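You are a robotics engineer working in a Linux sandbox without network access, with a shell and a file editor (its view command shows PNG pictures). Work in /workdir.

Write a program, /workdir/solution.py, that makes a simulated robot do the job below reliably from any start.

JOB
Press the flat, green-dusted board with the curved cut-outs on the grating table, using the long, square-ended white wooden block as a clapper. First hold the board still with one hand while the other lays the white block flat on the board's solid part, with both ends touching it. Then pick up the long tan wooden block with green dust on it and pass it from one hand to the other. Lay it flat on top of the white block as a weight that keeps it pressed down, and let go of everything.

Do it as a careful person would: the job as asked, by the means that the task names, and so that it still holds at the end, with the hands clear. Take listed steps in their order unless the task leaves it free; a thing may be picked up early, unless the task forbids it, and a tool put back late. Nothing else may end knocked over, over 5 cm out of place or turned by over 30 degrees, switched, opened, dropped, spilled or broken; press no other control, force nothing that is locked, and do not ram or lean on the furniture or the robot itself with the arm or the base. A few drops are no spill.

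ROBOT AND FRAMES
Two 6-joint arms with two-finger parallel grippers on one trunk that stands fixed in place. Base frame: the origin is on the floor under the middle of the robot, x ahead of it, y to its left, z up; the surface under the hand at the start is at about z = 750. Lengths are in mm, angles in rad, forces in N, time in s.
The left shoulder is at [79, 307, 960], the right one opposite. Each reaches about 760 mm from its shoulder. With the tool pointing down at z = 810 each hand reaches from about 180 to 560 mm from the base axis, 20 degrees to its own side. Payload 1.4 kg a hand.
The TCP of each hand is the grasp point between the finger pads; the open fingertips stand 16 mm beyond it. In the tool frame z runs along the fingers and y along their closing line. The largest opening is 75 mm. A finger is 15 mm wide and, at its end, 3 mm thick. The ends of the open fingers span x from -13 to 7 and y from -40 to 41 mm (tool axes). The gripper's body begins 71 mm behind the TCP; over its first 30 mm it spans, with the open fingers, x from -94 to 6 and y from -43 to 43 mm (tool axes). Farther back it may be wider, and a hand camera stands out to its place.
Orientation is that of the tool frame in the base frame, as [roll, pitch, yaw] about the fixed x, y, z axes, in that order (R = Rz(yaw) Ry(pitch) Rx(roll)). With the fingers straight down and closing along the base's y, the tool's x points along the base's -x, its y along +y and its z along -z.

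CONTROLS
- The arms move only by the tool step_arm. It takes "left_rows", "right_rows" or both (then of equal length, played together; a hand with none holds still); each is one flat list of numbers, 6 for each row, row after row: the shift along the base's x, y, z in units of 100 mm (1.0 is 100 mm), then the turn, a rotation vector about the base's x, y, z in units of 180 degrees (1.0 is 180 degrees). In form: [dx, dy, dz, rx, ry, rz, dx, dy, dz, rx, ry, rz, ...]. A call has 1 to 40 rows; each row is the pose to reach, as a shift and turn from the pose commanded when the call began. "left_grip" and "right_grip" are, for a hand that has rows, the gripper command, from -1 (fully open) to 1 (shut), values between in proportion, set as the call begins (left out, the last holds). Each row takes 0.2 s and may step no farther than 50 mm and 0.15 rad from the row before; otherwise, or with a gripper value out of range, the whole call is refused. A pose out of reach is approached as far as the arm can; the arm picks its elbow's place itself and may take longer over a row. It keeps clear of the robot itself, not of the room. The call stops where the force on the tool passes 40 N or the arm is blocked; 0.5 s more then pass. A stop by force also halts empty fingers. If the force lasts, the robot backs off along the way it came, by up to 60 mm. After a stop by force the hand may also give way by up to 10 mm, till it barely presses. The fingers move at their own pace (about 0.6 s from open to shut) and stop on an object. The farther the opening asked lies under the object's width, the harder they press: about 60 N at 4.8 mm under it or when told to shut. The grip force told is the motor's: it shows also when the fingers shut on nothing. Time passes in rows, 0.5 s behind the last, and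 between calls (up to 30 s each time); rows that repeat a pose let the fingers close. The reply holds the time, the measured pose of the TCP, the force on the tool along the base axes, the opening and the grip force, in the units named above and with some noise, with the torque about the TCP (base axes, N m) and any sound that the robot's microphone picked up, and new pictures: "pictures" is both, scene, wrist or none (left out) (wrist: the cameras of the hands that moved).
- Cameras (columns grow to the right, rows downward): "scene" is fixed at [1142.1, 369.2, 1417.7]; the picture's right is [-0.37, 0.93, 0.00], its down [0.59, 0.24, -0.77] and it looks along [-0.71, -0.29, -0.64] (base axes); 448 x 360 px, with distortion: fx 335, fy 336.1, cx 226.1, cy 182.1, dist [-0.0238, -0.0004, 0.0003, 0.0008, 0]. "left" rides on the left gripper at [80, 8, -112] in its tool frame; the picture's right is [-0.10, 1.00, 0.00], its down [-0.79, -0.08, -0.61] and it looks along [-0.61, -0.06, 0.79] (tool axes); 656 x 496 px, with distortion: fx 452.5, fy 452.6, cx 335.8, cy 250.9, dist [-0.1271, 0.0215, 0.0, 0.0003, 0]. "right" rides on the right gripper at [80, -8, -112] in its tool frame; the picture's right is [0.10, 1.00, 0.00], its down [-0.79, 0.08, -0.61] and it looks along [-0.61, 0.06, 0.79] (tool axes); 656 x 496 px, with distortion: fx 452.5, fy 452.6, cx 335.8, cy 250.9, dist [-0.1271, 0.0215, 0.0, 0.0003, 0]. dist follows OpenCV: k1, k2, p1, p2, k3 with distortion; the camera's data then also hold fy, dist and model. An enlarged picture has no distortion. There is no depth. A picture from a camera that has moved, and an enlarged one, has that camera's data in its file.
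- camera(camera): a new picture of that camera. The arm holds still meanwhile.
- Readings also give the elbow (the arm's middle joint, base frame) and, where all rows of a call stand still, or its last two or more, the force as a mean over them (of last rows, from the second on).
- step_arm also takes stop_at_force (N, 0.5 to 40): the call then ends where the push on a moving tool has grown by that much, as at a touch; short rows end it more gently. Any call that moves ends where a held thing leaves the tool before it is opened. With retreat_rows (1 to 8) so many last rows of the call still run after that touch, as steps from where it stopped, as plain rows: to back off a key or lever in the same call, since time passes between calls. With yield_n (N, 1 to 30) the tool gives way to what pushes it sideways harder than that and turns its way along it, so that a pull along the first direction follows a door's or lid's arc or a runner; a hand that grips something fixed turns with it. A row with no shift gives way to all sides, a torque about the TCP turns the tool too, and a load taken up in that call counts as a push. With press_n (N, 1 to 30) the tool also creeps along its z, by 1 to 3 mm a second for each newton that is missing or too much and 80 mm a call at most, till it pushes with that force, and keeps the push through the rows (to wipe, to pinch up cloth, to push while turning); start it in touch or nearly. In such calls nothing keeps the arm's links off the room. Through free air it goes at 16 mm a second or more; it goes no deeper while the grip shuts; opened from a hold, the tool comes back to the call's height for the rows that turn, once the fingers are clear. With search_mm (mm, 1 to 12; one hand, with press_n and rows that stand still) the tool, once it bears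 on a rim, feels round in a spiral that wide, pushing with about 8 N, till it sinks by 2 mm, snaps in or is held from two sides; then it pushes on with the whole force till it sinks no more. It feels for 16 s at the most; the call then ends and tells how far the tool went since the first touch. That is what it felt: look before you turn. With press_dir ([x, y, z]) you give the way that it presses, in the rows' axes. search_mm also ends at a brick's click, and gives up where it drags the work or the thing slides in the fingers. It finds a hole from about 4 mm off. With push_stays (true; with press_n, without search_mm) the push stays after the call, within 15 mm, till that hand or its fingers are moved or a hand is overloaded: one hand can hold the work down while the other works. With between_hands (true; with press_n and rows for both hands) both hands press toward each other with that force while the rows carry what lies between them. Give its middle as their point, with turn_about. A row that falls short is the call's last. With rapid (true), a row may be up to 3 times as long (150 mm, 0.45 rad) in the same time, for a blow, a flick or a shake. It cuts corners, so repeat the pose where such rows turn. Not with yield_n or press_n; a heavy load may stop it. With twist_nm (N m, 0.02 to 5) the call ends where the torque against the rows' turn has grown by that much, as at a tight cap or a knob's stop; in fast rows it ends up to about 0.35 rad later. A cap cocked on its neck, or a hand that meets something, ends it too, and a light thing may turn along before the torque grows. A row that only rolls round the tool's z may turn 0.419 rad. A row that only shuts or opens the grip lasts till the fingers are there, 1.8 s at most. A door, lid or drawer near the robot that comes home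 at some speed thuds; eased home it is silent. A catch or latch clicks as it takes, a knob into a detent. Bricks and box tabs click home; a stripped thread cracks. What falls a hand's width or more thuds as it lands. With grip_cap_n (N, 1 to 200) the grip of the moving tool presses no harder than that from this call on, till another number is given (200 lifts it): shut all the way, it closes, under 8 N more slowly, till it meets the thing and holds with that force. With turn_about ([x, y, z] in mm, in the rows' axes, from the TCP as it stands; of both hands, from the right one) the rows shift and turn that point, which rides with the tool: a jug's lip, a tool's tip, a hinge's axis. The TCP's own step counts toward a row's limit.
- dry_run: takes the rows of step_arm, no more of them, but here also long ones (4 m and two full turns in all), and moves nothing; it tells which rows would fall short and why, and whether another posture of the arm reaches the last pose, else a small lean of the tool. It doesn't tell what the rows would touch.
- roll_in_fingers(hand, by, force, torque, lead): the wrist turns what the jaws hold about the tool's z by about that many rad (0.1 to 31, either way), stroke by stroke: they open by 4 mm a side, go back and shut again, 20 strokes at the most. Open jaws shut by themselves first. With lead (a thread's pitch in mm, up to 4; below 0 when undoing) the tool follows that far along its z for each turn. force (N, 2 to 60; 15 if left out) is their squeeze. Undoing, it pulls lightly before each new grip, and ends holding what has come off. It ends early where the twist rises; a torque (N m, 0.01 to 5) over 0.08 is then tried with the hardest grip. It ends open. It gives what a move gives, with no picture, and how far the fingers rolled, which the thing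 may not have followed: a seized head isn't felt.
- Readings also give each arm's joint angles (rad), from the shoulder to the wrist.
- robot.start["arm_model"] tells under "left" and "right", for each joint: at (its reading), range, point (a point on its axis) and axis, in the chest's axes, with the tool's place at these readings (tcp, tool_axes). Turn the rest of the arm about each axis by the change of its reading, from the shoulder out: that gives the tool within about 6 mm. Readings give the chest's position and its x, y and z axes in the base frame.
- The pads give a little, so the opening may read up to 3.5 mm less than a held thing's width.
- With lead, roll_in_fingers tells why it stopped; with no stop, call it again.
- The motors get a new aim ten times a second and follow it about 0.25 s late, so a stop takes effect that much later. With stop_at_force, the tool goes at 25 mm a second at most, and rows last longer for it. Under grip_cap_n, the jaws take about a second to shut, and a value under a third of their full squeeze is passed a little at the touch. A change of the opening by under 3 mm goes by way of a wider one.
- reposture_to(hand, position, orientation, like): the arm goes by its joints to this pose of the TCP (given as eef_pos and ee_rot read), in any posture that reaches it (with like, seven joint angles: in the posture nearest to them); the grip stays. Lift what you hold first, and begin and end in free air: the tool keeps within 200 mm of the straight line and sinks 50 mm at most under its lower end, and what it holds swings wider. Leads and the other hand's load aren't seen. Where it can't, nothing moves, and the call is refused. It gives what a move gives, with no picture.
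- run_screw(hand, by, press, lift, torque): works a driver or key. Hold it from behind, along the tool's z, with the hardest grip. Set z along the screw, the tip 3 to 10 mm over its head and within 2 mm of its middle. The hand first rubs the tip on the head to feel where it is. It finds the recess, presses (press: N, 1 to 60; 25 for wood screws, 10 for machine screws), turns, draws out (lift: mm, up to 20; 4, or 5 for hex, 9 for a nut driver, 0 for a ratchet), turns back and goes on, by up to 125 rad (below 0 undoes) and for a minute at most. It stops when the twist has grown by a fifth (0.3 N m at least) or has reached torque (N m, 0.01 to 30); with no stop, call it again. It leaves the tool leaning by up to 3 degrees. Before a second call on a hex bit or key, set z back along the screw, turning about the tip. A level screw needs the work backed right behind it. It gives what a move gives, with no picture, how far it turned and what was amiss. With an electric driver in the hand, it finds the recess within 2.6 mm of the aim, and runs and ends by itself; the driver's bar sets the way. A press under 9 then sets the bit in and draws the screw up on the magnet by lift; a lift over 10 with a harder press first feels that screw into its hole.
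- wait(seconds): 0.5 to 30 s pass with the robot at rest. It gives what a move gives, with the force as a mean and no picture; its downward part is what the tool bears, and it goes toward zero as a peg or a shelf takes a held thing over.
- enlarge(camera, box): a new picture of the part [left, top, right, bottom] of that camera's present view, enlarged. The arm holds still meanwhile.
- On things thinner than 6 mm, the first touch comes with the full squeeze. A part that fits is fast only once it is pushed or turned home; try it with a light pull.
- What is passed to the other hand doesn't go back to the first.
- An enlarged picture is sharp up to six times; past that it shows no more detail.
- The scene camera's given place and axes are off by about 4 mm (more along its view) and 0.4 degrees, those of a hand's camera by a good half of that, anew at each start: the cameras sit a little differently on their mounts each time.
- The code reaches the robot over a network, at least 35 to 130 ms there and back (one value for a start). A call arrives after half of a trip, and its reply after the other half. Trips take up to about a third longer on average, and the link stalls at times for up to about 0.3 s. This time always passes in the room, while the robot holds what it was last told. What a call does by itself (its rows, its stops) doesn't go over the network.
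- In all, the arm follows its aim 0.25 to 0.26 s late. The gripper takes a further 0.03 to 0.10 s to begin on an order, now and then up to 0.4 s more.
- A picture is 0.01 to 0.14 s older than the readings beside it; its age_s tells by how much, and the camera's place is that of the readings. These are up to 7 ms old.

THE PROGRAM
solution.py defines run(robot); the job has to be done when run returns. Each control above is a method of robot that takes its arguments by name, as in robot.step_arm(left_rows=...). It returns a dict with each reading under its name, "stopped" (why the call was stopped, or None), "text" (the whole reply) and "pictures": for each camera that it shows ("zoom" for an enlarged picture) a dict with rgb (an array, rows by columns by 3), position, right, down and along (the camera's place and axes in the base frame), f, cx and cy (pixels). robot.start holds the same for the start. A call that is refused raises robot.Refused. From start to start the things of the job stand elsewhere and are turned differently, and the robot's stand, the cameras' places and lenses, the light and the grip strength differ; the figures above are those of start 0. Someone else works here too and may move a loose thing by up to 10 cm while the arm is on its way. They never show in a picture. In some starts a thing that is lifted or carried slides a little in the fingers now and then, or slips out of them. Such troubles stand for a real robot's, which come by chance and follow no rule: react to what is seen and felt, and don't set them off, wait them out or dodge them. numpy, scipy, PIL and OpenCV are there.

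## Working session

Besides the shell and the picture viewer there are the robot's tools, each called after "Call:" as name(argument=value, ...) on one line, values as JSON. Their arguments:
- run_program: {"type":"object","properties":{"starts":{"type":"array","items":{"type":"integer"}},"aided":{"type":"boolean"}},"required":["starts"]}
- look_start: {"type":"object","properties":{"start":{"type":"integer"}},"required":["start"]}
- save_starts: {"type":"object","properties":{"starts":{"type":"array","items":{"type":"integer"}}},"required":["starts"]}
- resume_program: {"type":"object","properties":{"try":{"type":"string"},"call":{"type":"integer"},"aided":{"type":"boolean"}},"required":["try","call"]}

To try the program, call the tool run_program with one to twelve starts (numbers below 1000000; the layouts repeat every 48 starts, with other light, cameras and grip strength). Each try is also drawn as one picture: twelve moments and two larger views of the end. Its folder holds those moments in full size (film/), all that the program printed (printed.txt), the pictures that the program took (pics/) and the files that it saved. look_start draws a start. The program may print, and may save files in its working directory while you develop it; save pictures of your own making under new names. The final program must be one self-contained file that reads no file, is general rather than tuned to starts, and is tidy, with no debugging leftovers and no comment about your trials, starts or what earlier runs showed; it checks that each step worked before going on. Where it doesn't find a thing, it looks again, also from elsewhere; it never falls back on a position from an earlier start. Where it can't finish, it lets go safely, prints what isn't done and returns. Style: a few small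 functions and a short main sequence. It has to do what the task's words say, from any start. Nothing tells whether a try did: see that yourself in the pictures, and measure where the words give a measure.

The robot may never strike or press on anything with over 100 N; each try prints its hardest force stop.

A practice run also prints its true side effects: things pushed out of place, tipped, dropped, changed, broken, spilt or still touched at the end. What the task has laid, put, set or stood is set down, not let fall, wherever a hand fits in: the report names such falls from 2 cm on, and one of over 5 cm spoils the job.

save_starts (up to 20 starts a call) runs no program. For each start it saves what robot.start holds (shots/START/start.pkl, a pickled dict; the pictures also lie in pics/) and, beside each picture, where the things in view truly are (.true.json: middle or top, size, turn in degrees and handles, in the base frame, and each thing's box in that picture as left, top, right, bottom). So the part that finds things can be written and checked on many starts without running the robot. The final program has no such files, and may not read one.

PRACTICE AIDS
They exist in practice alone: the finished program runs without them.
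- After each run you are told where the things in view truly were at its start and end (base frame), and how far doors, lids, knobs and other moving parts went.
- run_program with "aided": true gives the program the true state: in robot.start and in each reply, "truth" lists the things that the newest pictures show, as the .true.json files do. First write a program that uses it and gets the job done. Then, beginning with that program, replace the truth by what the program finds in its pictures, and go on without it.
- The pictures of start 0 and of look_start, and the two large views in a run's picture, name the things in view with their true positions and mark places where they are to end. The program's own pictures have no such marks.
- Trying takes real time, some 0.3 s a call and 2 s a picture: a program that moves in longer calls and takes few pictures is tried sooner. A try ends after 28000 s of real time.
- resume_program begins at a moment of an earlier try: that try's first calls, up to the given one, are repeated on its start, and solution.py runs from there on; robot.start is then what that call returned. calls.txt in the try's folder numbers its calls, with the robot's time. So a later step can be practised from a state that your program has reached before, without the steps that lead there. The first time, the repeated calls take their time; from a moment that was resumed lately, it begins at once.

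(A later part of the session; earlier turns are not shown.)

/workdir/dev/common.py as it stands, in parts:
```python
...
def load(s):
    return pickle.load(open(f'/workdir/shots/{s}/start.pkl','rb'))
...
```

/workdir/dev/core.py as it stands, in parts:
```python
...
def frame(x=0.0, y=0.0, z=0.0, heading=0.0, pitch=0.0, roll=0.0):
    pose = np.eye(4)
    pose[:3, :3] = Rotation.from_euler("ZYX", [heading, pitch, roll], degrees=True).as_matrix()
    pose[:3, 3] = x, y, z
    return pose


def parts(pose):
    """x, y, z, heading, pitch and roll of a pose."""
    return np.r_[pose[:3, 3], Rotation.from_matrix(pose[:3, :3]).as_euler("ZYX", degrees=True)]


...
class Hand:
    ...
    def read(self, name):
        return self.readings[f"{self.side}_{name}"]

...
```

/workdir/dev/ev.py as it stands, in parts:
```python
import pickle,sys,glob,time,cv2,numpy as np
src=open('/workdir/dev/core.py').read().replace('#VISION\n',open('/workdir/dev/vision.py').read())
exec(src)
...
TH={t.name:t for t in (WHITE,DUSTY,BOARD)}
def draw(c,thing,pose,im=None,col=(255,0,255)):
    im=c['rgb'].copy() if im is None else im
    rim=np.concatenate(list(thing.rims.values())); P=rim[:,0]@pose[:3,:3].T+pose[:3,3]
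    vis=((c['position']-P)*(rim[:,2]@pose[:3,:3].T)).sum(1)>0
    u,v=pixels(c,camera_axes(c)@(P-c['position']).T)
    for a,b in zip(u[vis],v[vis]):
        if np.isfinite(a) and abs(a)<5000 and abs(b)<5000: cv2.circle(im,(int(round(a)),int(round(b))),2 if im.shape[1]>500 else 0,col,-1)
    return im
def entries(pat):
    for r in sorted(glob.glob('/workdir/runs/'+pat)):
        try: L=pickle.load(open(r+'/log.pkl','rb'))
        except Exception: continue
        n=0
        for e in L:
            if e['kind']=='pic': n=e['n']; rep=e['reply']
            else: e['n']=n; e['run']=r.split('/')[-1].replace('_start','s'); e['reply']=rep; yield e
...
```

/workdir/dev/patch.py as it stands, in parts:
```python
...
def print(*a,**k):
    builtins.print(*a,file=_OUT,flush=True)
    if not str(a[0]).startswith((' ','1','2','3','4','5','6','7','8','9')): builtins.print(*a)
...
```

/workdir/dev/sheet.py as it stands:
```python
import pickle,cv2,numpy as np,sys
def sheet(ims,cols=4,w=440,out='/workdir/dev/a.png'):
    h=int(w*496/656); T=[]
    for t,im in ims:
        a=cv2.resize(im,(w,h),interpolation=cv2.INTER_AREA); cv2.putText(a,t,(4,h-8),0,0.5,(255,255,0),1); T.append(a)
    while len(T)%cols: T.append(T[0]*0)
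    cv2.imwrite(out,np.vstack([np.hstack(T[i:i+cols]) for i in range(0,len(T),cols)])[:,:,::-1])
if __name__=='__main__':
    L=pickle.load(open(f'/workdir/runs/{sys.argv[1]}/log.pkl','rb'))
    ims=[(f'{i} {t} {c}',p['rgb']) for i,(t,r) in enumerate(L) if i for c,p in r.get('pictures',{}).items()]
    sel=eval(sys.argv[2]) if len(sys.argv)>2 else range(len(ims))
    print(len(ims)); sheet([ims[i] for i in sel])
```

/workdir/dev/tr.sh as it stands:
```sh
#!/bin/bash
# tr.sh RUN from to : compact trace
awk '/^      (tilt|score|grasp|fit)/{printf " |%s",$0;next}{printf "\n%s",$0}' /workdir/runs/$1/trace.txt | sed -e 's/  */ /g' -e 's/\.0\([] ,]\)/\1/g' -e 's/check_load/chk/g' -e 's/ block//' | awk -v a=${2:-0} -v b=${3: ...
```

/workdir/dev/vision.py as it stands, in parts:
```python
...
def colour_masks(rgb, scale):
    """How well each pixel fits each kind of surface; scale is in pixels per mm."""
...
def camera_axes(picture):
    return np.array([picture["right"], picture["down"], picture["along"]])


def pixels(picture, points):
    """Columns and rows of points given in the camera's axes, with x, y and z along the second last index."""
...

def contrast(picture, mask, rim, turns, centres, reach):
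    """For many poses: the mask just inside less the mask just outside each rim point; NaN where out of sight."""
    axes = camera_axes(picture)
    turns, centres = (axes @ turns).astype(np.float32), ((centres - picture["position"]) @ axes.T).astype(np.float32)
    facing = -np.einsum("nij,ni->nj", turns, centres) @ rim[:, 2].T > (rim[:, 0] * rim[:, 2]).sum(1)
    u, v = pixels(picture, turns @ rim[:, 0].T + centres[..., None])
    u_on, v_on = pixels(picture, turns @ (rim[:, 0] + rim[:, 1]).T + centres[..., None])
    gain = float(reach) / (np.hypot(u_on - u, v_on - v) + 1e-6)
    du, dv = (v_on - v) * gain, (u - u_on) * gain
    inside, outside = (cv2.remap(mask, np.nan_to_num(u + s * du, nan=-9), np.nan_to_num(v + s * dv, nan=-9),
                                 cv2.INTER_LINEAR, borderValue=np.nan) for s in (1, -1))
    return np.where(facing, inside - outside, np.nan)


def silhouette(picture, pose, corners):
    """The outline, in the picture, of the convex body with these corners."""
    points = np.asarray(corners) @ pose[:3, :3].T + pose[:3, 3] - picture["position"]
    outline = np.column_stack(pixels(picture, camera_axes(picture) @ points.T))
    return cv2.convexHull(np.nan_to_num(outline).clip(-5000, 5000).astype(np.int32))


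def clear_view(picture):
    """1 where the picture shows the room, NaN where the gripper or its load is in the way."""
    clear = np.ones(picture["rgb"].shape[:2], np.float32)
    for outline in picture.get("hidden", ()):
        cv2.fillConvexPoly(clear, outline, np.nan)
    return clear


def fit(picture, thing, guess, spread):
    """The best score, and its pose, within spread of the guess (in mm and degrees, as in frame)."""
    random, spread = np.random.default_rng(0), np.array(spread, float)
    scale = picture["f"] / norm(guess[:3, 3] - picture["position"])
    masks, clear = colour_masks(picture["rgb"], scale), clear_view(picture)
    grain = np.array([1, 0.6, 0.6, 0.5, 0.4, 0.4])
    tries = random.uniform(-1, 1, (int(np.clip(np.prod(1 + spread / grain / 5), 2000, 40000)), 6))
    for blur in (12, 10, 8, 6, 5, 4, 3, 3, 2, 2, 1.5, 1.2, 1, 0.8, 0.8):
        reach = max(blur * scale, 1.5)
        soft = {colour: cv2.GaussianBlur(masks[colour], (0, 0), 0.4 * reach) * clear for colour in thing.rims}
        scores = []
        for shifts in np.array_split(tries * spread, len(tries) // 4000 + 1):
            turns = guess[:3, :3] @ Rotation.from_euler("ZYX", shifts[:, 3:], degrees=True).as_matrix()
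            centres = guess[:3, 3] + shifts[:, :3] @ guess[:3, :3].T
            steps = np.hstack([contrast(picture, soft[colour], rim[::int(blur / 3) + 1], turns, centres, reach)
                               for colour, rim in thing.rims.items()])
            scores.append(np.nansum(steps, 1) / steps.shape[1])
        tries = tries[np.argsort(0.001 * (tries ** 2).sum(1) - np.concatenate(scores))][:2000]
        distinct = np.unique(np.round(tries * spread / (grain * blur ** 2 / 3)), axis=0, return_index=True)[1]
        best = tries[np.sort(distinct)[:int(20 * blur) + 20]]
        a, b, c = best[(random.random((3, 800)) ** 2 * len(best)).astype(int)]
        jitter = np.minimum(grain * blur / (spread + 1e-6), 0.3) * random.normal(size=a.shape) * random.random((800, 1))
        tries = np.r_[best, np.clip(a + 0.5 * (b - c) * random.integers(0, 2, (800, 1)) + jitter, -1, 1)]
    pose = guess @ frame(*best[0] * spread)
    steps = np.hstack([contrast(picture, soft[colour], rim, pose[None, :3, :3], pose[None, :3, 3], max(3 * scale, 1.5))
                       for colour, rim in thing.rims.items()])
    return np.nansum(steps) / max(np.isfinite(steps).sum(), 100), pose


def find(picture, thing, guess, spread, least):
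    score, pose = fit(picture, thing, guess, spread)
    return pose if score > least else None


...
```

```bash
cd /workdir/dev && ./tr.sh 016_start36 44 175 270 | grep -v -E "park/move|pass_over|dry "
```

```text
 46 77.1 make_room/lift/carry/move L p[536.1 289.9 895] F[1.8 -0.9 -3.5] w49.6 56 
 47 77.9 locate/lookouts/move R p[289.1 -379.6 999.8] F[3.6 -2 2.3] w0 40 | tilt [0.3 3. 0.4] 477 | fit locate board 0.64 [672.1 100.8 761 -0.1 0 0] err [1.1 -6.2 0 -0.1] tilt 0
 49 81.8 locate/lookouts/move R p[287.4 -139.5 999.6] F[-5.2 -4.9 -4.8] w0 39 | tilt [-3.2 2. 0.5] 305 | fit locate board 0.66 [669.7 113.9 761 -0.8 0 0] err [-1.3 6.9 0 -0.8] tilt 0
 54 89.6 carry/move L p[535.4 308.6 890.6] F[7.5 -0.5 -3.4] w49.6 56 
 55 90.4 hold_board/fingers R p[320.6 -381.4 990] F[-4 1.2 -1.5] w0 39 
 56 93.7 hold_board/move R p[460.1 12.5 936.3] F[-9.6 -7.4 -5.1] w0 40 | tilt [-4.3 2.5 0.3] 216 | fit hold_board board 0.53 [673.8 122.3 770.1 -1.2 0 0] err [2.8 15.3 9.1 -1.2] tilt 0
 58 97.1 hold_board/move R p[461.2 20.7 826.6] F[6.8 5.4 -1.1] w0 40 | tilt [-3.9 2.3 0.1] 322 | fit hold_board board 0.53 [670.8 123.3 768.4 -0.5 0 0] err [-0.2 16.3 7.4 -0.5] tilt 0
 60 100.5 hold_board/settle R p[463.4 24.7 816.9] F[1.3 0.3 1.6] w0 39 
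 61 101.7 hold_board/settle R p[461.3 22.3 803.2] F[-3.5 -3.5 0.9] w0 39 
 62 104.3 hold_board/bear_down R p[462.1 23.2 796.3] F[-0.9 -0.2 10.9] w0 40 
 63 106.9 hold_board/bear_down R p[462.4 22.8 796] F[-4.3 -2.9 12.9] w0 40 | tilt [-3.9 2. 0.3] 279 | fit hold_board board 0.55 [670.8 123.8 765.8 -0.4 0 0] err [-0.2 16.8 4.8 -0.4] tilt 0
 65 110.5 set_down/carry/move L p[556.5 245.2 851.3] F[-9.1 0.5 -1.9] w49.6 56 | tilt [-0.3 -4.9 -1.6] 23 | fit set_down white 0.72 [598.1 238.8 849 -7 -0.3 -0] err [5.1 -2.2 -11 0] tilt 0 | grasp [-42. 1.3 2.6 0.1 -35.9 -0.1]
 67 112.8 set_down/carry/move L p[563.8 244.4 817.4] F[-4.2 1.6 -0.4] w49.6 56 | tilt [-0.5 -5. -2. ] 40 | fit set_down white 0.71 [605.2 238.4 815.5 -6.6 -1.1 0.2] err [4.2 -2.6 -12.5 -0.6] tilt 1 | grasp [-41.8 1.2 2.7 0.2 -35.9 -0.5]
 69 115.6 set_down/settle L p[556 245.3 808.2] F[3 0.7 -1.3] w49.6 56 
 70 118.2 set_down/bear_down L p[555.6 245 787] F[0.4 0.1 2.7] w49.6 56 
 71 120.8 set_down/bear_down L p[555.8 244.8 786.9] F[-1.5 0.1 3.7] w49.6 56 
 72 122.2 set_down/release/fingers L p[555.3 245.1 786.8] F[-0.4 -0.1 -0.5] w74.8 0 ["left hand out of reach, approached as far as the arm can: row 1 (row 1: the arm can't take that pose from this posture; short by 0 mm and 0.07 rad)"]
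 73 124 set_down/move L p[567.4 243.3 856] F[-1.1 0.3 -2] w74.8 0 
 74 125.5 set_down/move L p[479 251.8 930] F[6.6 -0.2 -0.4] w74.8 0 | tilt [-1.3 -5.4 -1.4] 186 | fit confirm board 0.54 [675.7 110.3 758.8 -0.8 0 0] err [4.7 3.3 -2.2 -0.8] tilt 0 | tilt [-1.5 -5.2 -1.7] 172 | fit check_laid white 0.99 [594.6 239.3 791.8 -6.5 0 0] err 
white off [-13.4 3.5 -2. 0.3]
dusty right [ 309. -279. 776. 21. -28. 0.]
 83 141.4 pick/release/fingers R p[321.5 -376.6 999.4] F[-1.6 1.2 -1.3] w74.8 0 
 84 142.8 pick/move R p[309.7 -280.9 925.8] F[4.1 -0.1 2.1] w74.8 0 | tilt [-1.5 3. 0.1] 526 | fit pick dusty 0.86 [388.1 -251.5 776 21.5 0 0] err [5.1 2.5 4 -0.5] tilt 0
 86 145.9 pick/move R p[336.3 -272.7 848.2] F[-0.7 -1.1 2.3] w74.8 0 | tilt [-1.3 3.2 -0. ] 1311 | fit pick dusty 0.81 [389.3 -249.4 777.9 21.7 0 0] err [6.3 4.6 5.9 -0.3] tilt 0
 88 149.4 pick/settle R p[336.1 -270.3 829] F[-2.7 0.9 1.6] w74.8 0 | tilt [-1.4 3.2 0.2] 1112 | fit pick dusty 0.76 [386.8 -250.2 777.6 21.7 0 0] err [3.8 3.8 5.6 -0.3] tilt 0
 90 154 pick/settle R p[334.1 -270.1 780.9] F[0.5 0.4 2.3] w74.8 0 | tilt [-1.4 3.3 0.1] 786 | fit pick dusty 0.55 [388.5 -249.7 776.3 21.7 0 0] err [5.5 4.3 4.3 -0.3] tilt 0
 92 157.5 pick/take/fingers R p[334 -270.4 780.8] F[-1.5 -0.2 2.7] w49.5 56 | tilt [-1.3 3.2 0.2] 900 | fit take dusty 0.59 [387.6 -248.2 776.3 21.2 -0.5 0.2] err [5.6 4.8 3.3 0.2] tilt 0 | grasp [-58. -1.2 5. 0.5 -27.4 0.1]
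 94 160.8 pick/lift/carry/move R p[320.4 -271.1 886.8] F[0.2 -0.4 -4.3] w49.5 56 
112 192.6 carry/move L p[479.3 130.4 911.5] F[-9.1 4.9 -4.1] w49.9 56 | tilt [-2.3 -4.5 -2. ] 80 | fit confirm white 0.56 [602 246.5 787.7 -6.2 0 0] err [9 4.5 -8.3 0.8] tilt 0
114 196.5 set_down/carry/move L p[548.3 244.5 881.5] F[5 -0.7 -0.3] w49.9 56 | tilt [-1. -4.6 -2.4] 29 | fit set_down dusty 0.61 [591.7 242.9 861.4 -3.9 11.5 -0.9] err [4.7 2.9 -22.6 1.1] tilt 6 | grasp [-46.5 -1.5 11.1 -3.4 -48. 2.9]
116 198.7 set_down/carry/move L p[544.7 244.7 853.1] F[6.8 -1 -2.6] w49.9 56 | tilt [-0.5 -4.7 -2.2] 31 | fit set_down dusty 0.58 [589.6 237.3 841.3 -8 1.4 -0.3] err [7.6 -0.7 -24.7 0] tilt 6 | grasp [-45.8 1. 10.6 -2.2 -47.8 2.9]
118 201.3 set_down/settle L p[542.4 246.1 857.5] F[5.1 1.1 -2.8] w49.9 56 
119 203.9 set_down/bear_down L p[544.1 246 840.6] F[-0.1 0 1.1] w49.9 56 
120 206.6 set_down/bear_down L p[545.6 245.6 840.4] F[-1 1.2 5.2] w49.9 56 
121 208.4 set_down/release/fingers L p[543.7 246.4 839.5] F[0 0.3 -0.8] w74.7 0 ["left hand out of reach, approached as far as the arm can: row 1 (row 1: the arm can't take that pose from this posture; short by 0 mm and 0.07 rad)"]
122 210.2 set_down/move L p[556.5 245 915.3] F[0.1 0.2 -5] w74.7 0 
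123 211.8 set_down/move L p[470.6 252.1 978.5] F[-8 1 -3.1] w74.7 0 | tilt [-1.5 -5.3 -2. ] 185 | fit check_laid dusty 0.81 [584.9 253.6 839.4 -5.3 0 0] err [1.9 -0.4 -2.6 -0.3] tilt 0
dusty off [-11.2 13.1 1.1 1.2]
Trouble: the dusty does not lie in its place.
dusty left [540. 258. 843. -5. -30. 0.]
130 219.7 pick/release/fingers L p[322.7 380.6 985.7] F[3.1 -1.1 1.1] w74.7 0 
131 221.5 pick/move L p[467.9 298 996.5] F[4 -0.3 3.3] w74.7 0 ['left hand out of reach, approached as far as the arm can: row 6 (row 6: joint 4 at its end (1 is at the shoulder); short by 19 mm and 0.017 rad)'] | tilt [ 2. -9.9 3.3] 85 | fit pick dusty 0.32 [583.5 270.
133 225.4 pick/move L p[537 273 938] F[4.8 0 1.9] w74.7 0 | tilt [-0.7 -5.7 -1.5] 193 | fit pick dusty 0.41 [584.6 250.6 837.7 -4.6 0 0] err [1.6 -3.4 -4.3 0.4] tilt 0
Trouble: the dusty is not where it was expected.
dusty left [540. 254. 842. -5. -30. 0.]
140 233.3 pick/release/fingers L p[320.6 378.1 992.5] F[0.1 -1.2 -0.8] w74.7 0 
141 235.1 pick/move L p[465.7 296.9 997.4] F[7.6 0.4 5.9] w74.7 0 ['left hand out of reach, approached as far as the arm can: row 6 (row 6: joint 4 at its end (1 is at the shoulder); short by 22 mm and 0.017 rad)'] | tilt [ 1.1 -8.3 1.9] 85 | fit pick dusty 0.32 [585.6 
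143 237.9 pick/move L p[539.4 266 924.6] F[-4.9 0.7 0.2] w74.7 0 | tilt [-0.9 -5.4 -1.8] 172 | fit pick dusty 0.78 [582.7 250.2 837.1 -5.4 0 0] err [-0.3 -3.8 -4.9 -0.4] tilt 0
145 241.5 pick/settle L p[536.8 251.8 880.2] F[5.9 -0.1 0.7] w74.7 0 
146 242.5 pick/settle L p[536.9 254.2 884.9] F[6.6 0 -0.2] w74.7 0 
147 243.3 pick/settle L p[537 254.5 888.9] F[3.1 -1 -1.1] w74.7 0 | tilt [ 1.5 -7.9 2.3] 248 | fit pick dusty 0.57 [606.1 255.8 837.2 -1.5 0 0] err [23.1 1.8 -4.8 3.5] tilt 0
Trouble: the dusty is not where it was expected.
dusty left [561. 257. 841. -2. -30. 0.]
154 251.3 pick/release/fingers L p[320.2 379.1 992.4] F[3.9 1.2 0.9] w74.7 0 
155 252.8 pick/move L p[402.6 335.8 993.4] F[-5.3 0.5 -2.5] w74.7 0 ['left hand out of reach, approached as far as the arm can: row 4 (row 4: joint 4 at its end (1 is at the shoulder); short by 35 mm and 0.017 rad)'] | tilt [-1.4 -5.8 -1.3] 75 | fit pick dusty 0.68 [583
157 256.3 pick/move L p[540.7 250.3 920.1] F[-4.9 0.5 0.3] w74.7 0 | tilt [-0.7 -5.4 -1.7] 341 | fit pick dusty 0.73 [581.5 251.7 836.5 -5.2 0 0] err [-1.5 -2.3 -5.5 -0.2] tilt 0
159 261.1 pick/settle L p[538.2 252.9 890.1] F[-0.1 -0.3 1.8] w74.7 0 
160 261.9 pick/settle L p[536.3 254.8 886.1] F[-5.9 0.1 -0.3] w74.7 0 | tilt [ 1.3 -8.4 2.3] 449 | fit pick dusty 0.51 [619.6 256.7 835.7 -1.9 0 0] err [36.6 2.7 -6.3 3.1] tilt 0
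Trouble: the dusty is not where it was expected.
dusty left [575. 258. 840. -2. -30. 0.]
167 270.2 pick/release/fingers L p[319.5 379.7 992.2] F[2.3 -1 0.9] w74.7 0 
168 271.5 pick/move L p[379.5 350.4 992.9] F[-3.8 -0.9 -1] w74.7 0 ['left hand out of reach, approached as far as the arm can: row 3 (row 3: joint 4 at its end (1 is at the shoulder); short by 22 mm and 0.017 rad)'] | tilt [-0.9 -5.6 -1.4] 62 | fit pick dusty 0.71 [582.
170 275.7 pick/move L p[541 249.3 919.2] F[5.1 -0.6 2.8] w74.7 0 | tilt [-0.9 -5.3 -1.7] 205 | fit pick dusty 0.71 [582.4 251.2 836 -5.4 0 0] err [-0.6 -2.8 -6 -0.4] tilt 0
172 279.7 pick/settle L p[538.2 253.5 890] F[0.3 -1 2] w74.7 0 | tilt [ 1.6 -8.1 2.4] 371 | fit pick dusty 0.58 [606.5 258.1 836.6 -0.8 0 0] err [23.5 4.1 -5.4 4.2] tilt 0
Trouble: the dusty is not where it was expected.
```

```bash
cd /workdir/dev && cat > sh3.py <<'E'
from ev import *
ims=[]
for e in entries(sys.argv[1]):
    if eval(sys.argv[2],dict(t=e['tag'],n=e['n'],th=e['thing'],r=e['run'])):
        ims.append(('%s %d %s %.2f'%(e['run'],e['n'],e['tag'][:12],e['score']),draw(e['picture'],TH[e['thing']],e['got'])))
print(len(ims)); sheet(ims[:30],int(sys.argv[3]) if len(sys.argv)>3 else 4,int(sys.argv[4]) if len(sys.argv)>4 else 420)
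E
python3 sh3.py '016_start22' "42<n<111 and 'hold' not in t" 4; cp a.png b.png; python3 sh3.py '016_start36' "105<n<150" 4; ./tr.sh 016_start22 40 48 330;  ./tr.sh 016_start36 106 112 330
```

```text
10
11
 41 52.9 pass_over/settle L p[371.5 -27 891.3] F[-4.1 4.3 -0.7] w75.1 0 
 42 54.6 pass_over/take/fingers L p[373.9 -27.2 890.3] F[-1.6 1.5 0.3] w50.1 54 | tilt [-1.1 -2.3 -0.8] 668 | fit take white 0.59 [376.7 -97 886.5 -90.4 -0.8 -2.1] err [4.7 -1 -2.5 0.6] tilt 2 | grasp [-69.7 -3.5 4.7 0.5 -42.7 2.2]
 44 56.8 pass_over/park/release/fingers R p[370.4 -146.6 892.5] F[1.7 -0.4 -1.3] w75 0 
 45 58.2 pass_over/park/move R p[373.1 -152.5 948] F[-0.5 1.4 -1.3] w75 0 
 46 61.5 pass_over/park/move R p[320.8 -379 996.3] F[-7.2 2.9 -3.8] w75 0 | tilt [-1.1 -2.2 -0.8] 751 | fit chk white 0.33 [372.2 -87 905.7 -89.3 -7.8 -1.7] err [0.2 6 28.7 -0.3] tilt 8 | grasp [-64.3 -0.3 -9.9 0.8 -34.8 0.7]
 48 65.6 carry/move L p[380 226.6 869.9] F[5.5 -1.5 -0.1] w49.9 52 
106 180.7 pass_over/take/fingers L p[375.3 -79 872.9] F[-1.4 1.4 -0.9] w49.9 56 | tilt [-3.7 -4.5 -1.5] 342 | fit take dusty 0.44 [374.1 -123.3 868.9 -89.9 1.6 -1.5] err [4.1 7.7 -5.1 0.1] tilt 3 | grasp [-44.4 1.2 2.8 -0.3 -37.8 0.9]
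108 182.8 pass_over/park/release/fingers R p[370.9 -179 884.7] F[3.4 0 -2] w74.6 0 
109 184.5 pass_over/park/move R p[374.5 -216.9 936.6] F[4 1.7 -0.7] w74.6 0 
110 187.9 pass_over/park/move R p[321.9 -378.7 995.8] F[-4.6 1.5 -2.7] w74.6 0 | tilt [-3.7 -4.6 -1.5] 291 | fit chk dusty 0.44 [373.7 -121.5 866.4 -89.7 2.4 -1.7] err [3.7 7.5 -5.6 0.3] tilt 3 | grasp [-44.7 1.3 3.4 -0.6 -38. 1.2]
112 192.6 carry/move L p[479.3 130.4 911.5] F[-9.1 4.9 -4.1] w49.9 56 | tilt [-2.3 -4.5 -2. ] 80 | fit confirm white 0.56 [602 246.5 787.7 -6.2 0 0] err [9 4.5 -8.3 0.8] tilt 0
```

View /workdir/dev/b.png

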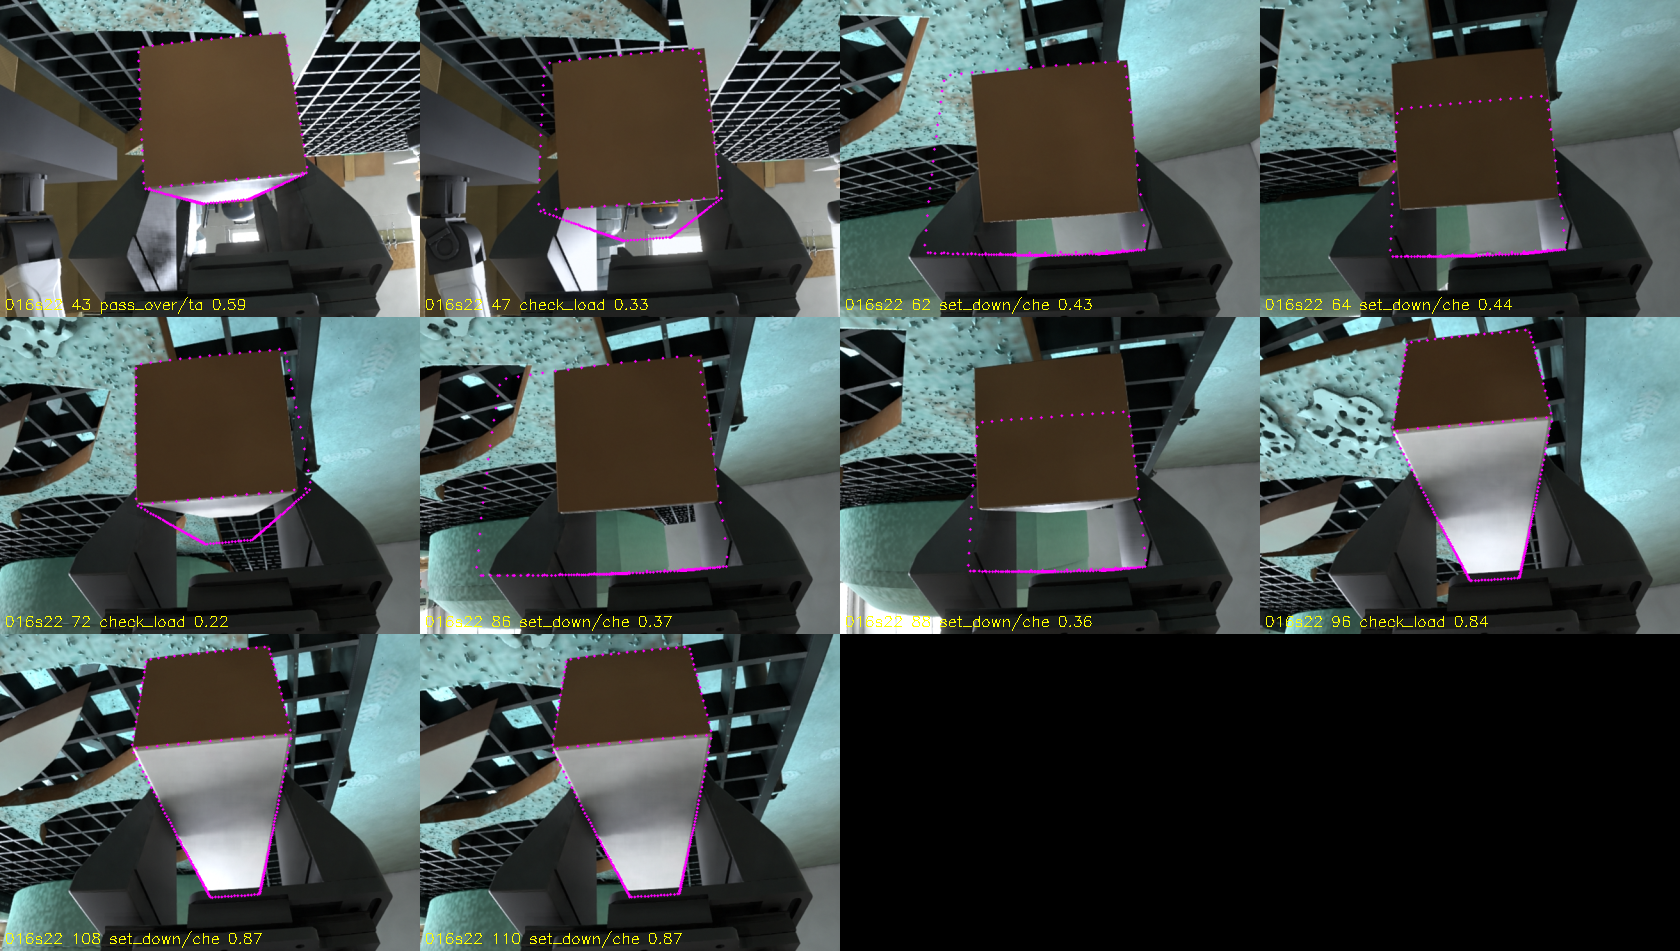

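View /workdir/dev/a.png

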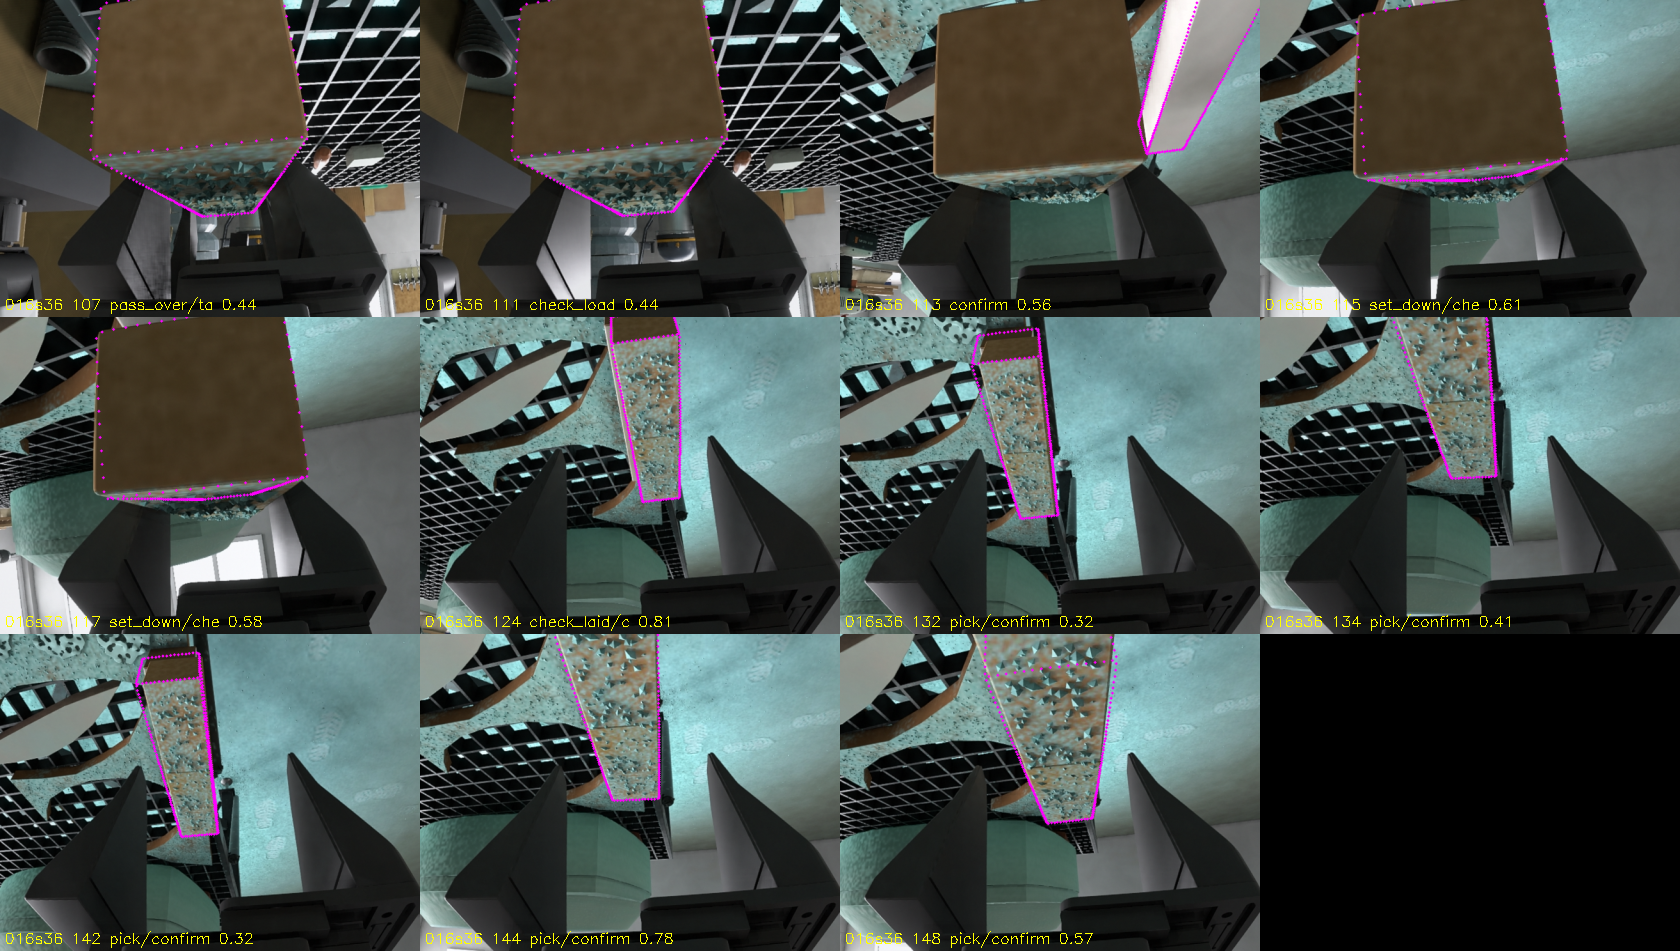

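```bash
cd /workdir && cat > solution.py <<'E'
import numpy as np, pickle
P=[]
def show(robot, r, tag):
    t=robot.camera(camera='scene'); z=robot.enlarge(camera='scene',box=[170,120,350,280]); P.append((t,z))
    w=[x for x in t['truth'] if x['name'].startswith('dusty')]
    extra=[x for x in r['text'].split('\n') if not x.startswith(('time_s','left_','right_','chest','stops so far','left joints','right joints'))]
    print(tag, r['left_eef_pos'], np.round(np.degrees(r['left_ee_rot']),1), r['left_wrist_force'], r['left_joint angles'], [(x['centre'],x['yaw'],x['tilt'],x['foot_top_z']) for x in w], extra)
def run(robot):
    show(robot, robot.start, 'start')
    for i in range(2):
        r=robot.step_arm(left_rows=[0]*60, press_n=4, press_dir=[0,0,-1]); show(robot,r,'press')
    r=robot.step_arm(left_rows=[0]*6, left_grip=-1); show(robot,r,'open')
    r=robot.step_arm(left_rows=[0,0,.15,0,0,0, 0,0,.3,0,0,0]); show(robot,r,'up')
    r=robot.step_arm(left_rows=[0,0,.15,0,0,0, 0,0,.3,0,0,0, 0,0,.45,0,0,0]); show(robot,r,'up')
    z=P[0][1]['pictures']; print({k:{a:(b.shape if a=='rgb' else b) for a,b in v.items()} for k,v in z.items()})
    pickle.dump(P,open('P.pkl','wb'))
E
```

```text
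(no output)
```

Call:
resume_program(try="016_start36", call=118, aided=true)

```text
start 36: the program ran to its end; ended at 212 s after 17 calls; force stops 0; side effects: none; picture: runs/017_start36/film.png
truly, at the start (base frame, mm): routed offcut middle [671.0, 107.0, 761.0], turned 180.0 degrees; white wooden block middle [310.0, -45.0, 774.0], turned -97.0 degrees; dusty wooden block middle [383.0, -254.0, 772.0], turned -158.0 degrees; thin wooden sliver middle [546.0, 55.0, 764.0], turned 180.0 degrees
truly, at the end (base frame, mm): routed offcut middle [671.0, 107.0, 761.0], turned 180.0 degrees; white wooden block middle [592.0, 241.0, 796.0], turned -7.0 degrees; dusty wooden block middle [581.0, 247.0, 842.0], turned -7.0 degrees; thin wooden sliver middle [546.0, 55.0, 764.0], turned 180.0 degrees; wood file middle [570.0, -598.0, 765.0], turned -81.0 degrees; medium hex key middle [489.0, -680.0, 754.0], turned -174.0 degrees; white foam scrap middle [649.0, -528.0, 764.0], turned -168.0 degrees; steel rule middle [393.0, -722.0, 751.0], turned 94.0 degrees
start [542.6, 246.7, 859.8] [174.8  42.8 170.9] [6.3, -0.7, -3.7] [0.138, 0.466, 0.0, 1.888, 0.04, 1.648, -0.016] [([580.0, 242.0, 873.0], -8.0, 7, [839.0, 908.0])] []
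press [544.6, 246.0, 841.3] [174.8  44.1 170.8] [0.9, -0.3, 0.1] [0.138, 0.503, 0.0, 1.932, -0.063, 1.648, -0.016] [([582.0, 241.0, 857.0], -8.0, 8, [820.0, 895.0])] []
press [545.1, 246.0, 841.2] [174.8  44.4 170.8] [-2.4, 1.1, 4.0] [0.138, 0.503, 0.0, 1.937, -0.075, 1.648, -0.016] [([582.0, 241.0, 857.0], -8.0, 8, [820.0, 894.0])] []
open [543.2, 246.4, 840.2] [174.9  43.8 170.9] [-0.1, -0.5, 0.8] [0.138, 0.503, 0.0, 1.936, -0.063, 1.646, -0.016] [([581.0, 247.0, 842.0], -7.0, 0, [820.0, 865.0])] ["left hand out of reach, approached as far as the arm can: row 1 (row 1: the arm can't take that pose from this posture; short by 0.0 mm and 0.07 rad)"]
up [554.3, 244.3, 864.8] [174.9  42.7 170.8] [0.4, -0.7, -3.1] [0.138, 0.496, 0.0, 1.817, 0.082, 1.646, -0.016] [([581.0, 247.0, 842.0], -7.0, 0, [820.0, 865.0])] []
up [557.3, 244.7, 911.6] [174.9  43.  170.9] [-0.7, 0.3, -4.1] [0.136, 0.431, 0.0, 1.716, 0.243, 1.644, -0.016] [([581.0, 247.0, 842.0], -7.0, 0, [820.0, 865.0])] []
{'zoom': {'position': array([1279.1,  386.8, 1418.8]), 'right': array([-0.2708,  0.9626,  0.    ]), 'down': array([ 0.6097,  0.1715, -0.7739]), 'along': array([-0.745 , -0.2096, -0.6333]), 'f': 728.0, 'cx': 147.6, 'cy': 138.9, 'age_s': 0.077, 'rgb': (358, 448, 3)}}
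```

```bash
cd /workdir/dev && python3 - <<'E'
import pickle
from sheet import sheet
P=pickle.load(open('/workdir/runs/017_start36/P.pkl','rb'))
sheet([('%d'%i,z['pictures']['zoom']['rgb']) for i,(t,z) in enumerate(P)],3,448)
E
```

```text
(no output)
```

View /workdir/dev/a.png

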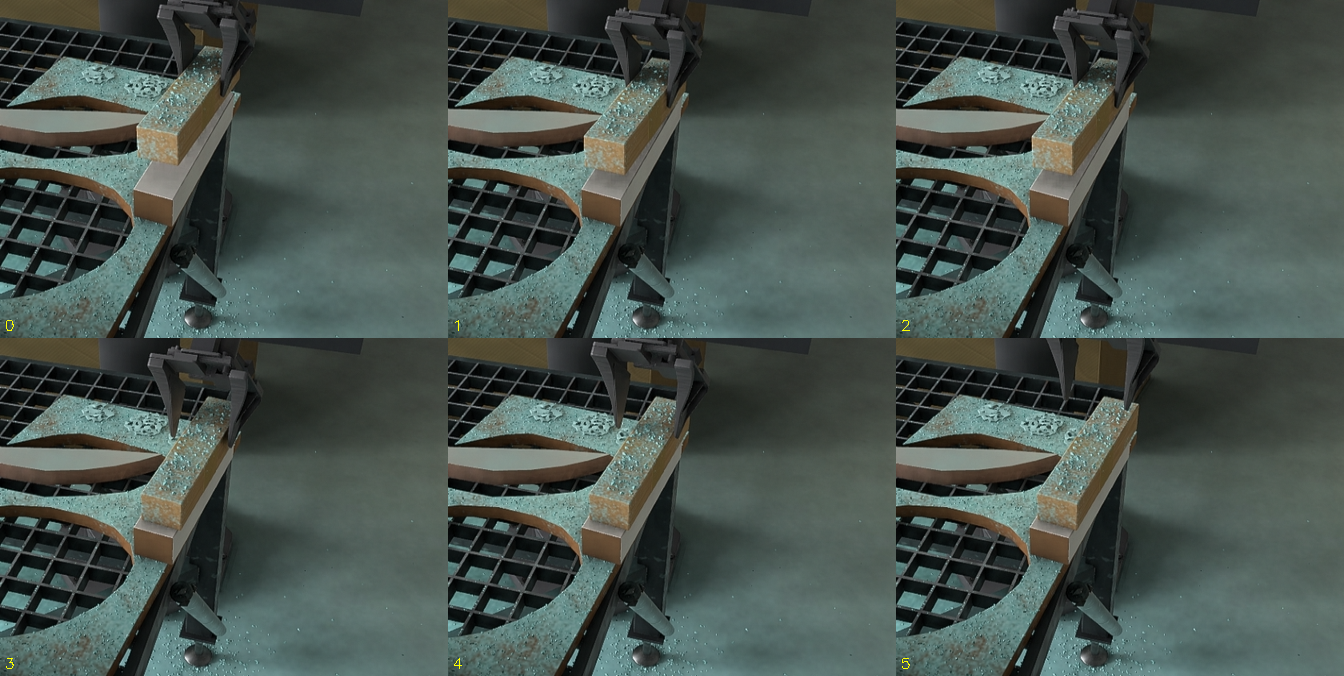

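```bash
cd /workdir/dev && cp vision.py vision_a.py && python3 - <<'E'
v=open('vision.py').read()
old=v[v.index('def contrast('):v.index('def silhouette(')]
new='''def contrast(picture, mask, rim, turns, centres, reach):
    """For many poses: the mask reach mm inside each rim point less the mask as far outside (NaN where out of
    sight), and the rim's length in the picture there."""
    axes = camera_axes(picture)
    turns, centres = (axes @ turns).astype(np.float32), ((centres - picture["position"]) @ axes.T).astype(np.float32)
    facing = -np.einsum("nij,ni->nj", turns, centres) @ rim[:, 2].T > (rim[:, 0] * rim[:, 2]).sum(1)
    points = turns @ rim[:, 0].T + centres[..., None]
    u, v = pixels(picture, points)
    u_on, v_on = pixels(picture, points + turns @ rim[:, 1].T)
    length = np.hypot(u_on - u, v_on - v) + 1e-6
    gain = np.maximum(reach * picture["f"] / points[:, 2], 1.5).astype(np.float32) / length
    du, dv = (v_on - v) * gain, (u - u_on) * gain
    inside, outside = (cv2.remap(mask, np.nan_to_num(u + s * du, nan=-9), np.nan_to_num(v + s * dv, nan=-9),
                                 cv2.INTER_LINEAR, borderValue=np.nan) for s in (1, -1))
    return np.where(facing, inside - outside, np.nan), length ** POWER


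'''
v=v.replace(old,new)
old=v[v.index('def fit('):v.index('def find(')]
new='''def fit(picture, thing, guess, spread):
    """The best score, and its pose, within spread of the guess (in mm and degrees, as in frame)."""
    random, spread = np.random.default_rng(0), np.array(spread, float)
    scale = picture["f"] / norm(guess[:3, 3] - picture["position"])
    masks, clear = colour_masks(picture["rgb"], scale), clear_view(picture)
    grain = np.array([1, 0.6, 0.6, 0.5, 0.4, 0.4])
    tries = random.uniform(-1, 1, (int(np.clip(np.prod(1 + spread / grain / 5), 2000, 40000)), 6))
    for blur in (12, 10, 8, 6, 5, 4, 3, 3, 2, 2, 1.5, 1.2, 1, 0.8, 0.8):
        soft = {colour: cv2.GaussianBlur(masks[colour], (0, 0), max(0.4 * blur * scale, 0.6)) * clear for colour in thing.rims}
        scores = []
        for shifts in np.array_split(tries * spread, len(tries) // 4000 + 1):
            turns = guess[:3, :3] @ Rotation.from_euler("ZYX", shifts[:, 3:], degrees=True).as_matrix()
            centres = guess[:3, 3] + shifts[:, :3] @ guess[:3, :3].T
            steps, lengths = np.concatenate([contrast(picture, soft[colour], rim[::int(blur / 3) + 1], turns, centres, blur)
                                             for colour, rim in thing.rims.items()], axis=2)
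            scores.append(np.nansum((steps - COST) * lengths, 1) / steps.shape[1] / scale ** POWER)
        tries = tries[np.argsort(0.001 * (tries ** 2).sum(1) - np.concatenate(scores))][:2000]
        distinct = np.unique(np.round(tries * spread / (grain * blur ** 2 / 3)), axis=0, return_index=True)[1]
        best = tries[np.sort(distinct)[:int(20 * blur) + 20]]
        a, b, c = best[(random.random((3, 800)) ** 2 * len(best)).astype(int)]
        jitter = np.minimum(grain * blur / (spread + 1e-6), 0.3) * random.normal(size=a.shape) * random.random((800, 1))
        tries = np.r_[best, np.clip(a + 0.5 * (b - c) * random.integers(0, 2, (800, 1)) + jitter, -1, 1)]
    pose = guess @ frame(*best[0] * spread)
    steps, lengths = np.concatenate([contrast(picture, soft[colour], rim, pose[None, :3, :3], pose[None, :3, 3], 3)
                                     for colour, rim in thing.rims.items()], axis=2)
    return np.nansum(steps * lengths) / max(lengths[np.isfinite(steps)].sum(), 80 * scale ** POWER), pose


'''
v=v.replace(old,new)+'\nPOWER=1\nCOST=0\n'
open('vision.py','w').write(v)
E
cat > t5.py <<'E'
from ev import *
import ev
V=eval(sys.argv[3])
for e in entries(sys.argv[1]):
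    if not eval(sys.argv[2],dict(t=e['tag'],n=e['n'],r=e['run'],th=e['thing'])): continue
    t=e['truth']; out=[]
    for v in V:
        ev.POWER,ev.COST=v; sc,p=fit(e['picture'],TH[e['thing']],e['guess'],e['spread']); p=parts(p)
        out.append('%.2f %3.0f %3.0f %3.0f %4.1f %5.1f'%(sc,*(p[:3]-t['centre']),(p[3]-t['yaw']+90)%180-90,p[4]))
    print(e['run'],str(e['n']).rjust(3),e['tag'][:9].ljust(9),e['thing'][0],'T%2d'%t['tilt'],' | '.join(out),flush=True)
E
V="[(0,0),(1,0),(1,0.25)]"
python3 t5.py '016_start22' "'load' in t and n<111" "$V" > o1.txt & python3 t5.py '016_start36' "'load' in t" "$V" > o2.txt; wait; cat o1.txt o2.txt
```

```text
016s22  30 pick/take w T 0 0.76   1   3  -3 -0.0  -0.7 | 0.83   1   3  -3 -0.0  -0.7 | 0.84   1   3  -3  0.0  -0.6
016s22  34 pass_over w T 1 0.73  -1  10  -4  0.2   0.3 | 0.80  -2  10  -3  0.3   0.1 | 0.80  -1  10  -3  0.3   0.2
016s22  36 pass_over w T 0 0.74  -1  10  -5 -0.2   0.0 | 0.80  -1  10  -4 -0.2  -0.3 | 0.81  -1  10  -4 -0.2  -0.3
016s22  43 pass_over w T 2 0.58   5  -1  -2  0.6  -0.7 | 0.78   5  -1  -2  0.6  -0.7 | 0.79   5  -1  -2  0.6  -0.7
016s22  47 check_loa w T 8 0.38   1   7  29 -0.1  -7.9 | 0.62   5   7  29  1.9  -7.8 | 0.91   1  -1  -5 -1.2   8.3
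016s22  62 set_down/ w T20 0.43  -8  -5  47 -0.4  -3.2 | 0.67   8  -0  28 -0.4   2.6 | 1.00   8  -1   9 -0.9  11.5
016s22  64 set_down/ w T10 0.41 -19  -6  39  0.9  -8.0 | 0.66   2  -4  17 -0.6  -2.3 | 0.66   2  -2  17  0.5  -2.4
016s22  72 check_loa w T19 0.27   5   1  11  0.1  12.4 | 0.70   5   2  11  0.6  12.6 | 0.71   5   4  11  1.5  12.4
016s22  86 set_down/ w T11 0.41 -18   2  39  1.0  -2.3 | 0.63   7   5   1  0.5   7.9 | 0.98   6   4  -5  0.0  10.8
016s22  88 set_down/ w T 5 0.37   5   7  38  1.1  -6.7 | 0.64   2   7  12  1.6  -3.8 | 0.65   2   6  12  1.1  -3.9
016s22  96 check_loa w T 6 0.82   4   3  -3  0.0   5.6 | 0.88   3   3  -3 -0.1   5.7 | 0.89   3   1  -7 -1.0   7.2
016s22 108 set_down/ w T 1 0.80   5   3  -4 -0.1   1.0 | 0.92   5   2  -7 -1.1   2.5 | 0.90   5   3  -4 -0.4   1.3
016s22 110 set_down/ w T 0 0.80   5   3  -3  0.2  -0.8 | 0.88   5   4  -3  0.1  -0.5 | 0.92   5   2  -6 -0.8   0.7
016s36  37 pick/take w T 0 0.88   4   8  -5  0.2  -0.2 | 0.90   5   8  -5  0.1  -0.0 | 0.90   4   8  -5  0.1  -0.1
016s36  39 check_loa w T 8 0.82   4   9  -2 -0.1   7.0 | 0.78   4   9  -2 -0.1   7.0 | 0.77   4   9  -2 -0.1   7.1
016s36  53 check_loa w T 5 0.72   5  -2 -11 -0.4   1.9 | 0.87   4  -1 -11 -0.3   2.0 | 0.87   4  -2 -11 -0.4   2.0
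016s36  66 set_down/ w T 0 0.72   6  -2 -11  0.1  -0.4 | 0.87   5  -2 -11  0.2  -0.3 | 0.86   4  -2 -11  0.0  -0.3
016s36  68 set_down/ w T 1 0.71   5  -3 -13 -0.5  -1.2 | 0.86   4  -3 -12 -0.5  -1.1 | 0.87   4  -2 -12 -0.4  -1.1
016s36  93 pick/take d T 0 0.55   6   5   3  0.3  -0.7 | 0.62   6   5   4  0.3  -1.3 | 0.62   6   5   4  0.3  -0.9
016s36  97 pass_over d T 8 0.56  -0  46   3 -0.2  10.1 | 0.36  -0  12   5 -0.5   6.9 | 0.34   1  12   5 -1.0   6.9
016s36  99 pass_over d T 3 0.43   0   8   6 -0.1  -3.5 | 0.44   1   8   7 -0.2  -3.6 | 0.45   0   8   6 -0.1  -3.6
016s36 107 pass_over d T 3 0.45   4   7  -5  0.1   1.5 | 0.67   4   7  -5  0.2   1.6 | 0.66   4   8  -5  0.4   1.6
016s36 111 check_loa d T 3 0.45   4   7  -5  0.4   2.3 | 0.71   5   7  -4  0.8   1.6 | 0.70   4   7  -5  0.5   2.3
016s36 115 set_down/ d T 6 0.53   2  -4 -21 -2.2  10.6 | 0.65   5  -1  -8 -0.6   4.3 | 0.65   5  -3  -7 -1.4   3.8
016s36 117 set_down/ d T 6 0.53   6   0 -25  0.7   1.4 | 0.63   6  -4 -10 -1.7  -6.1 | 0.63   6  -4 -11 -1.3  -5.8
```

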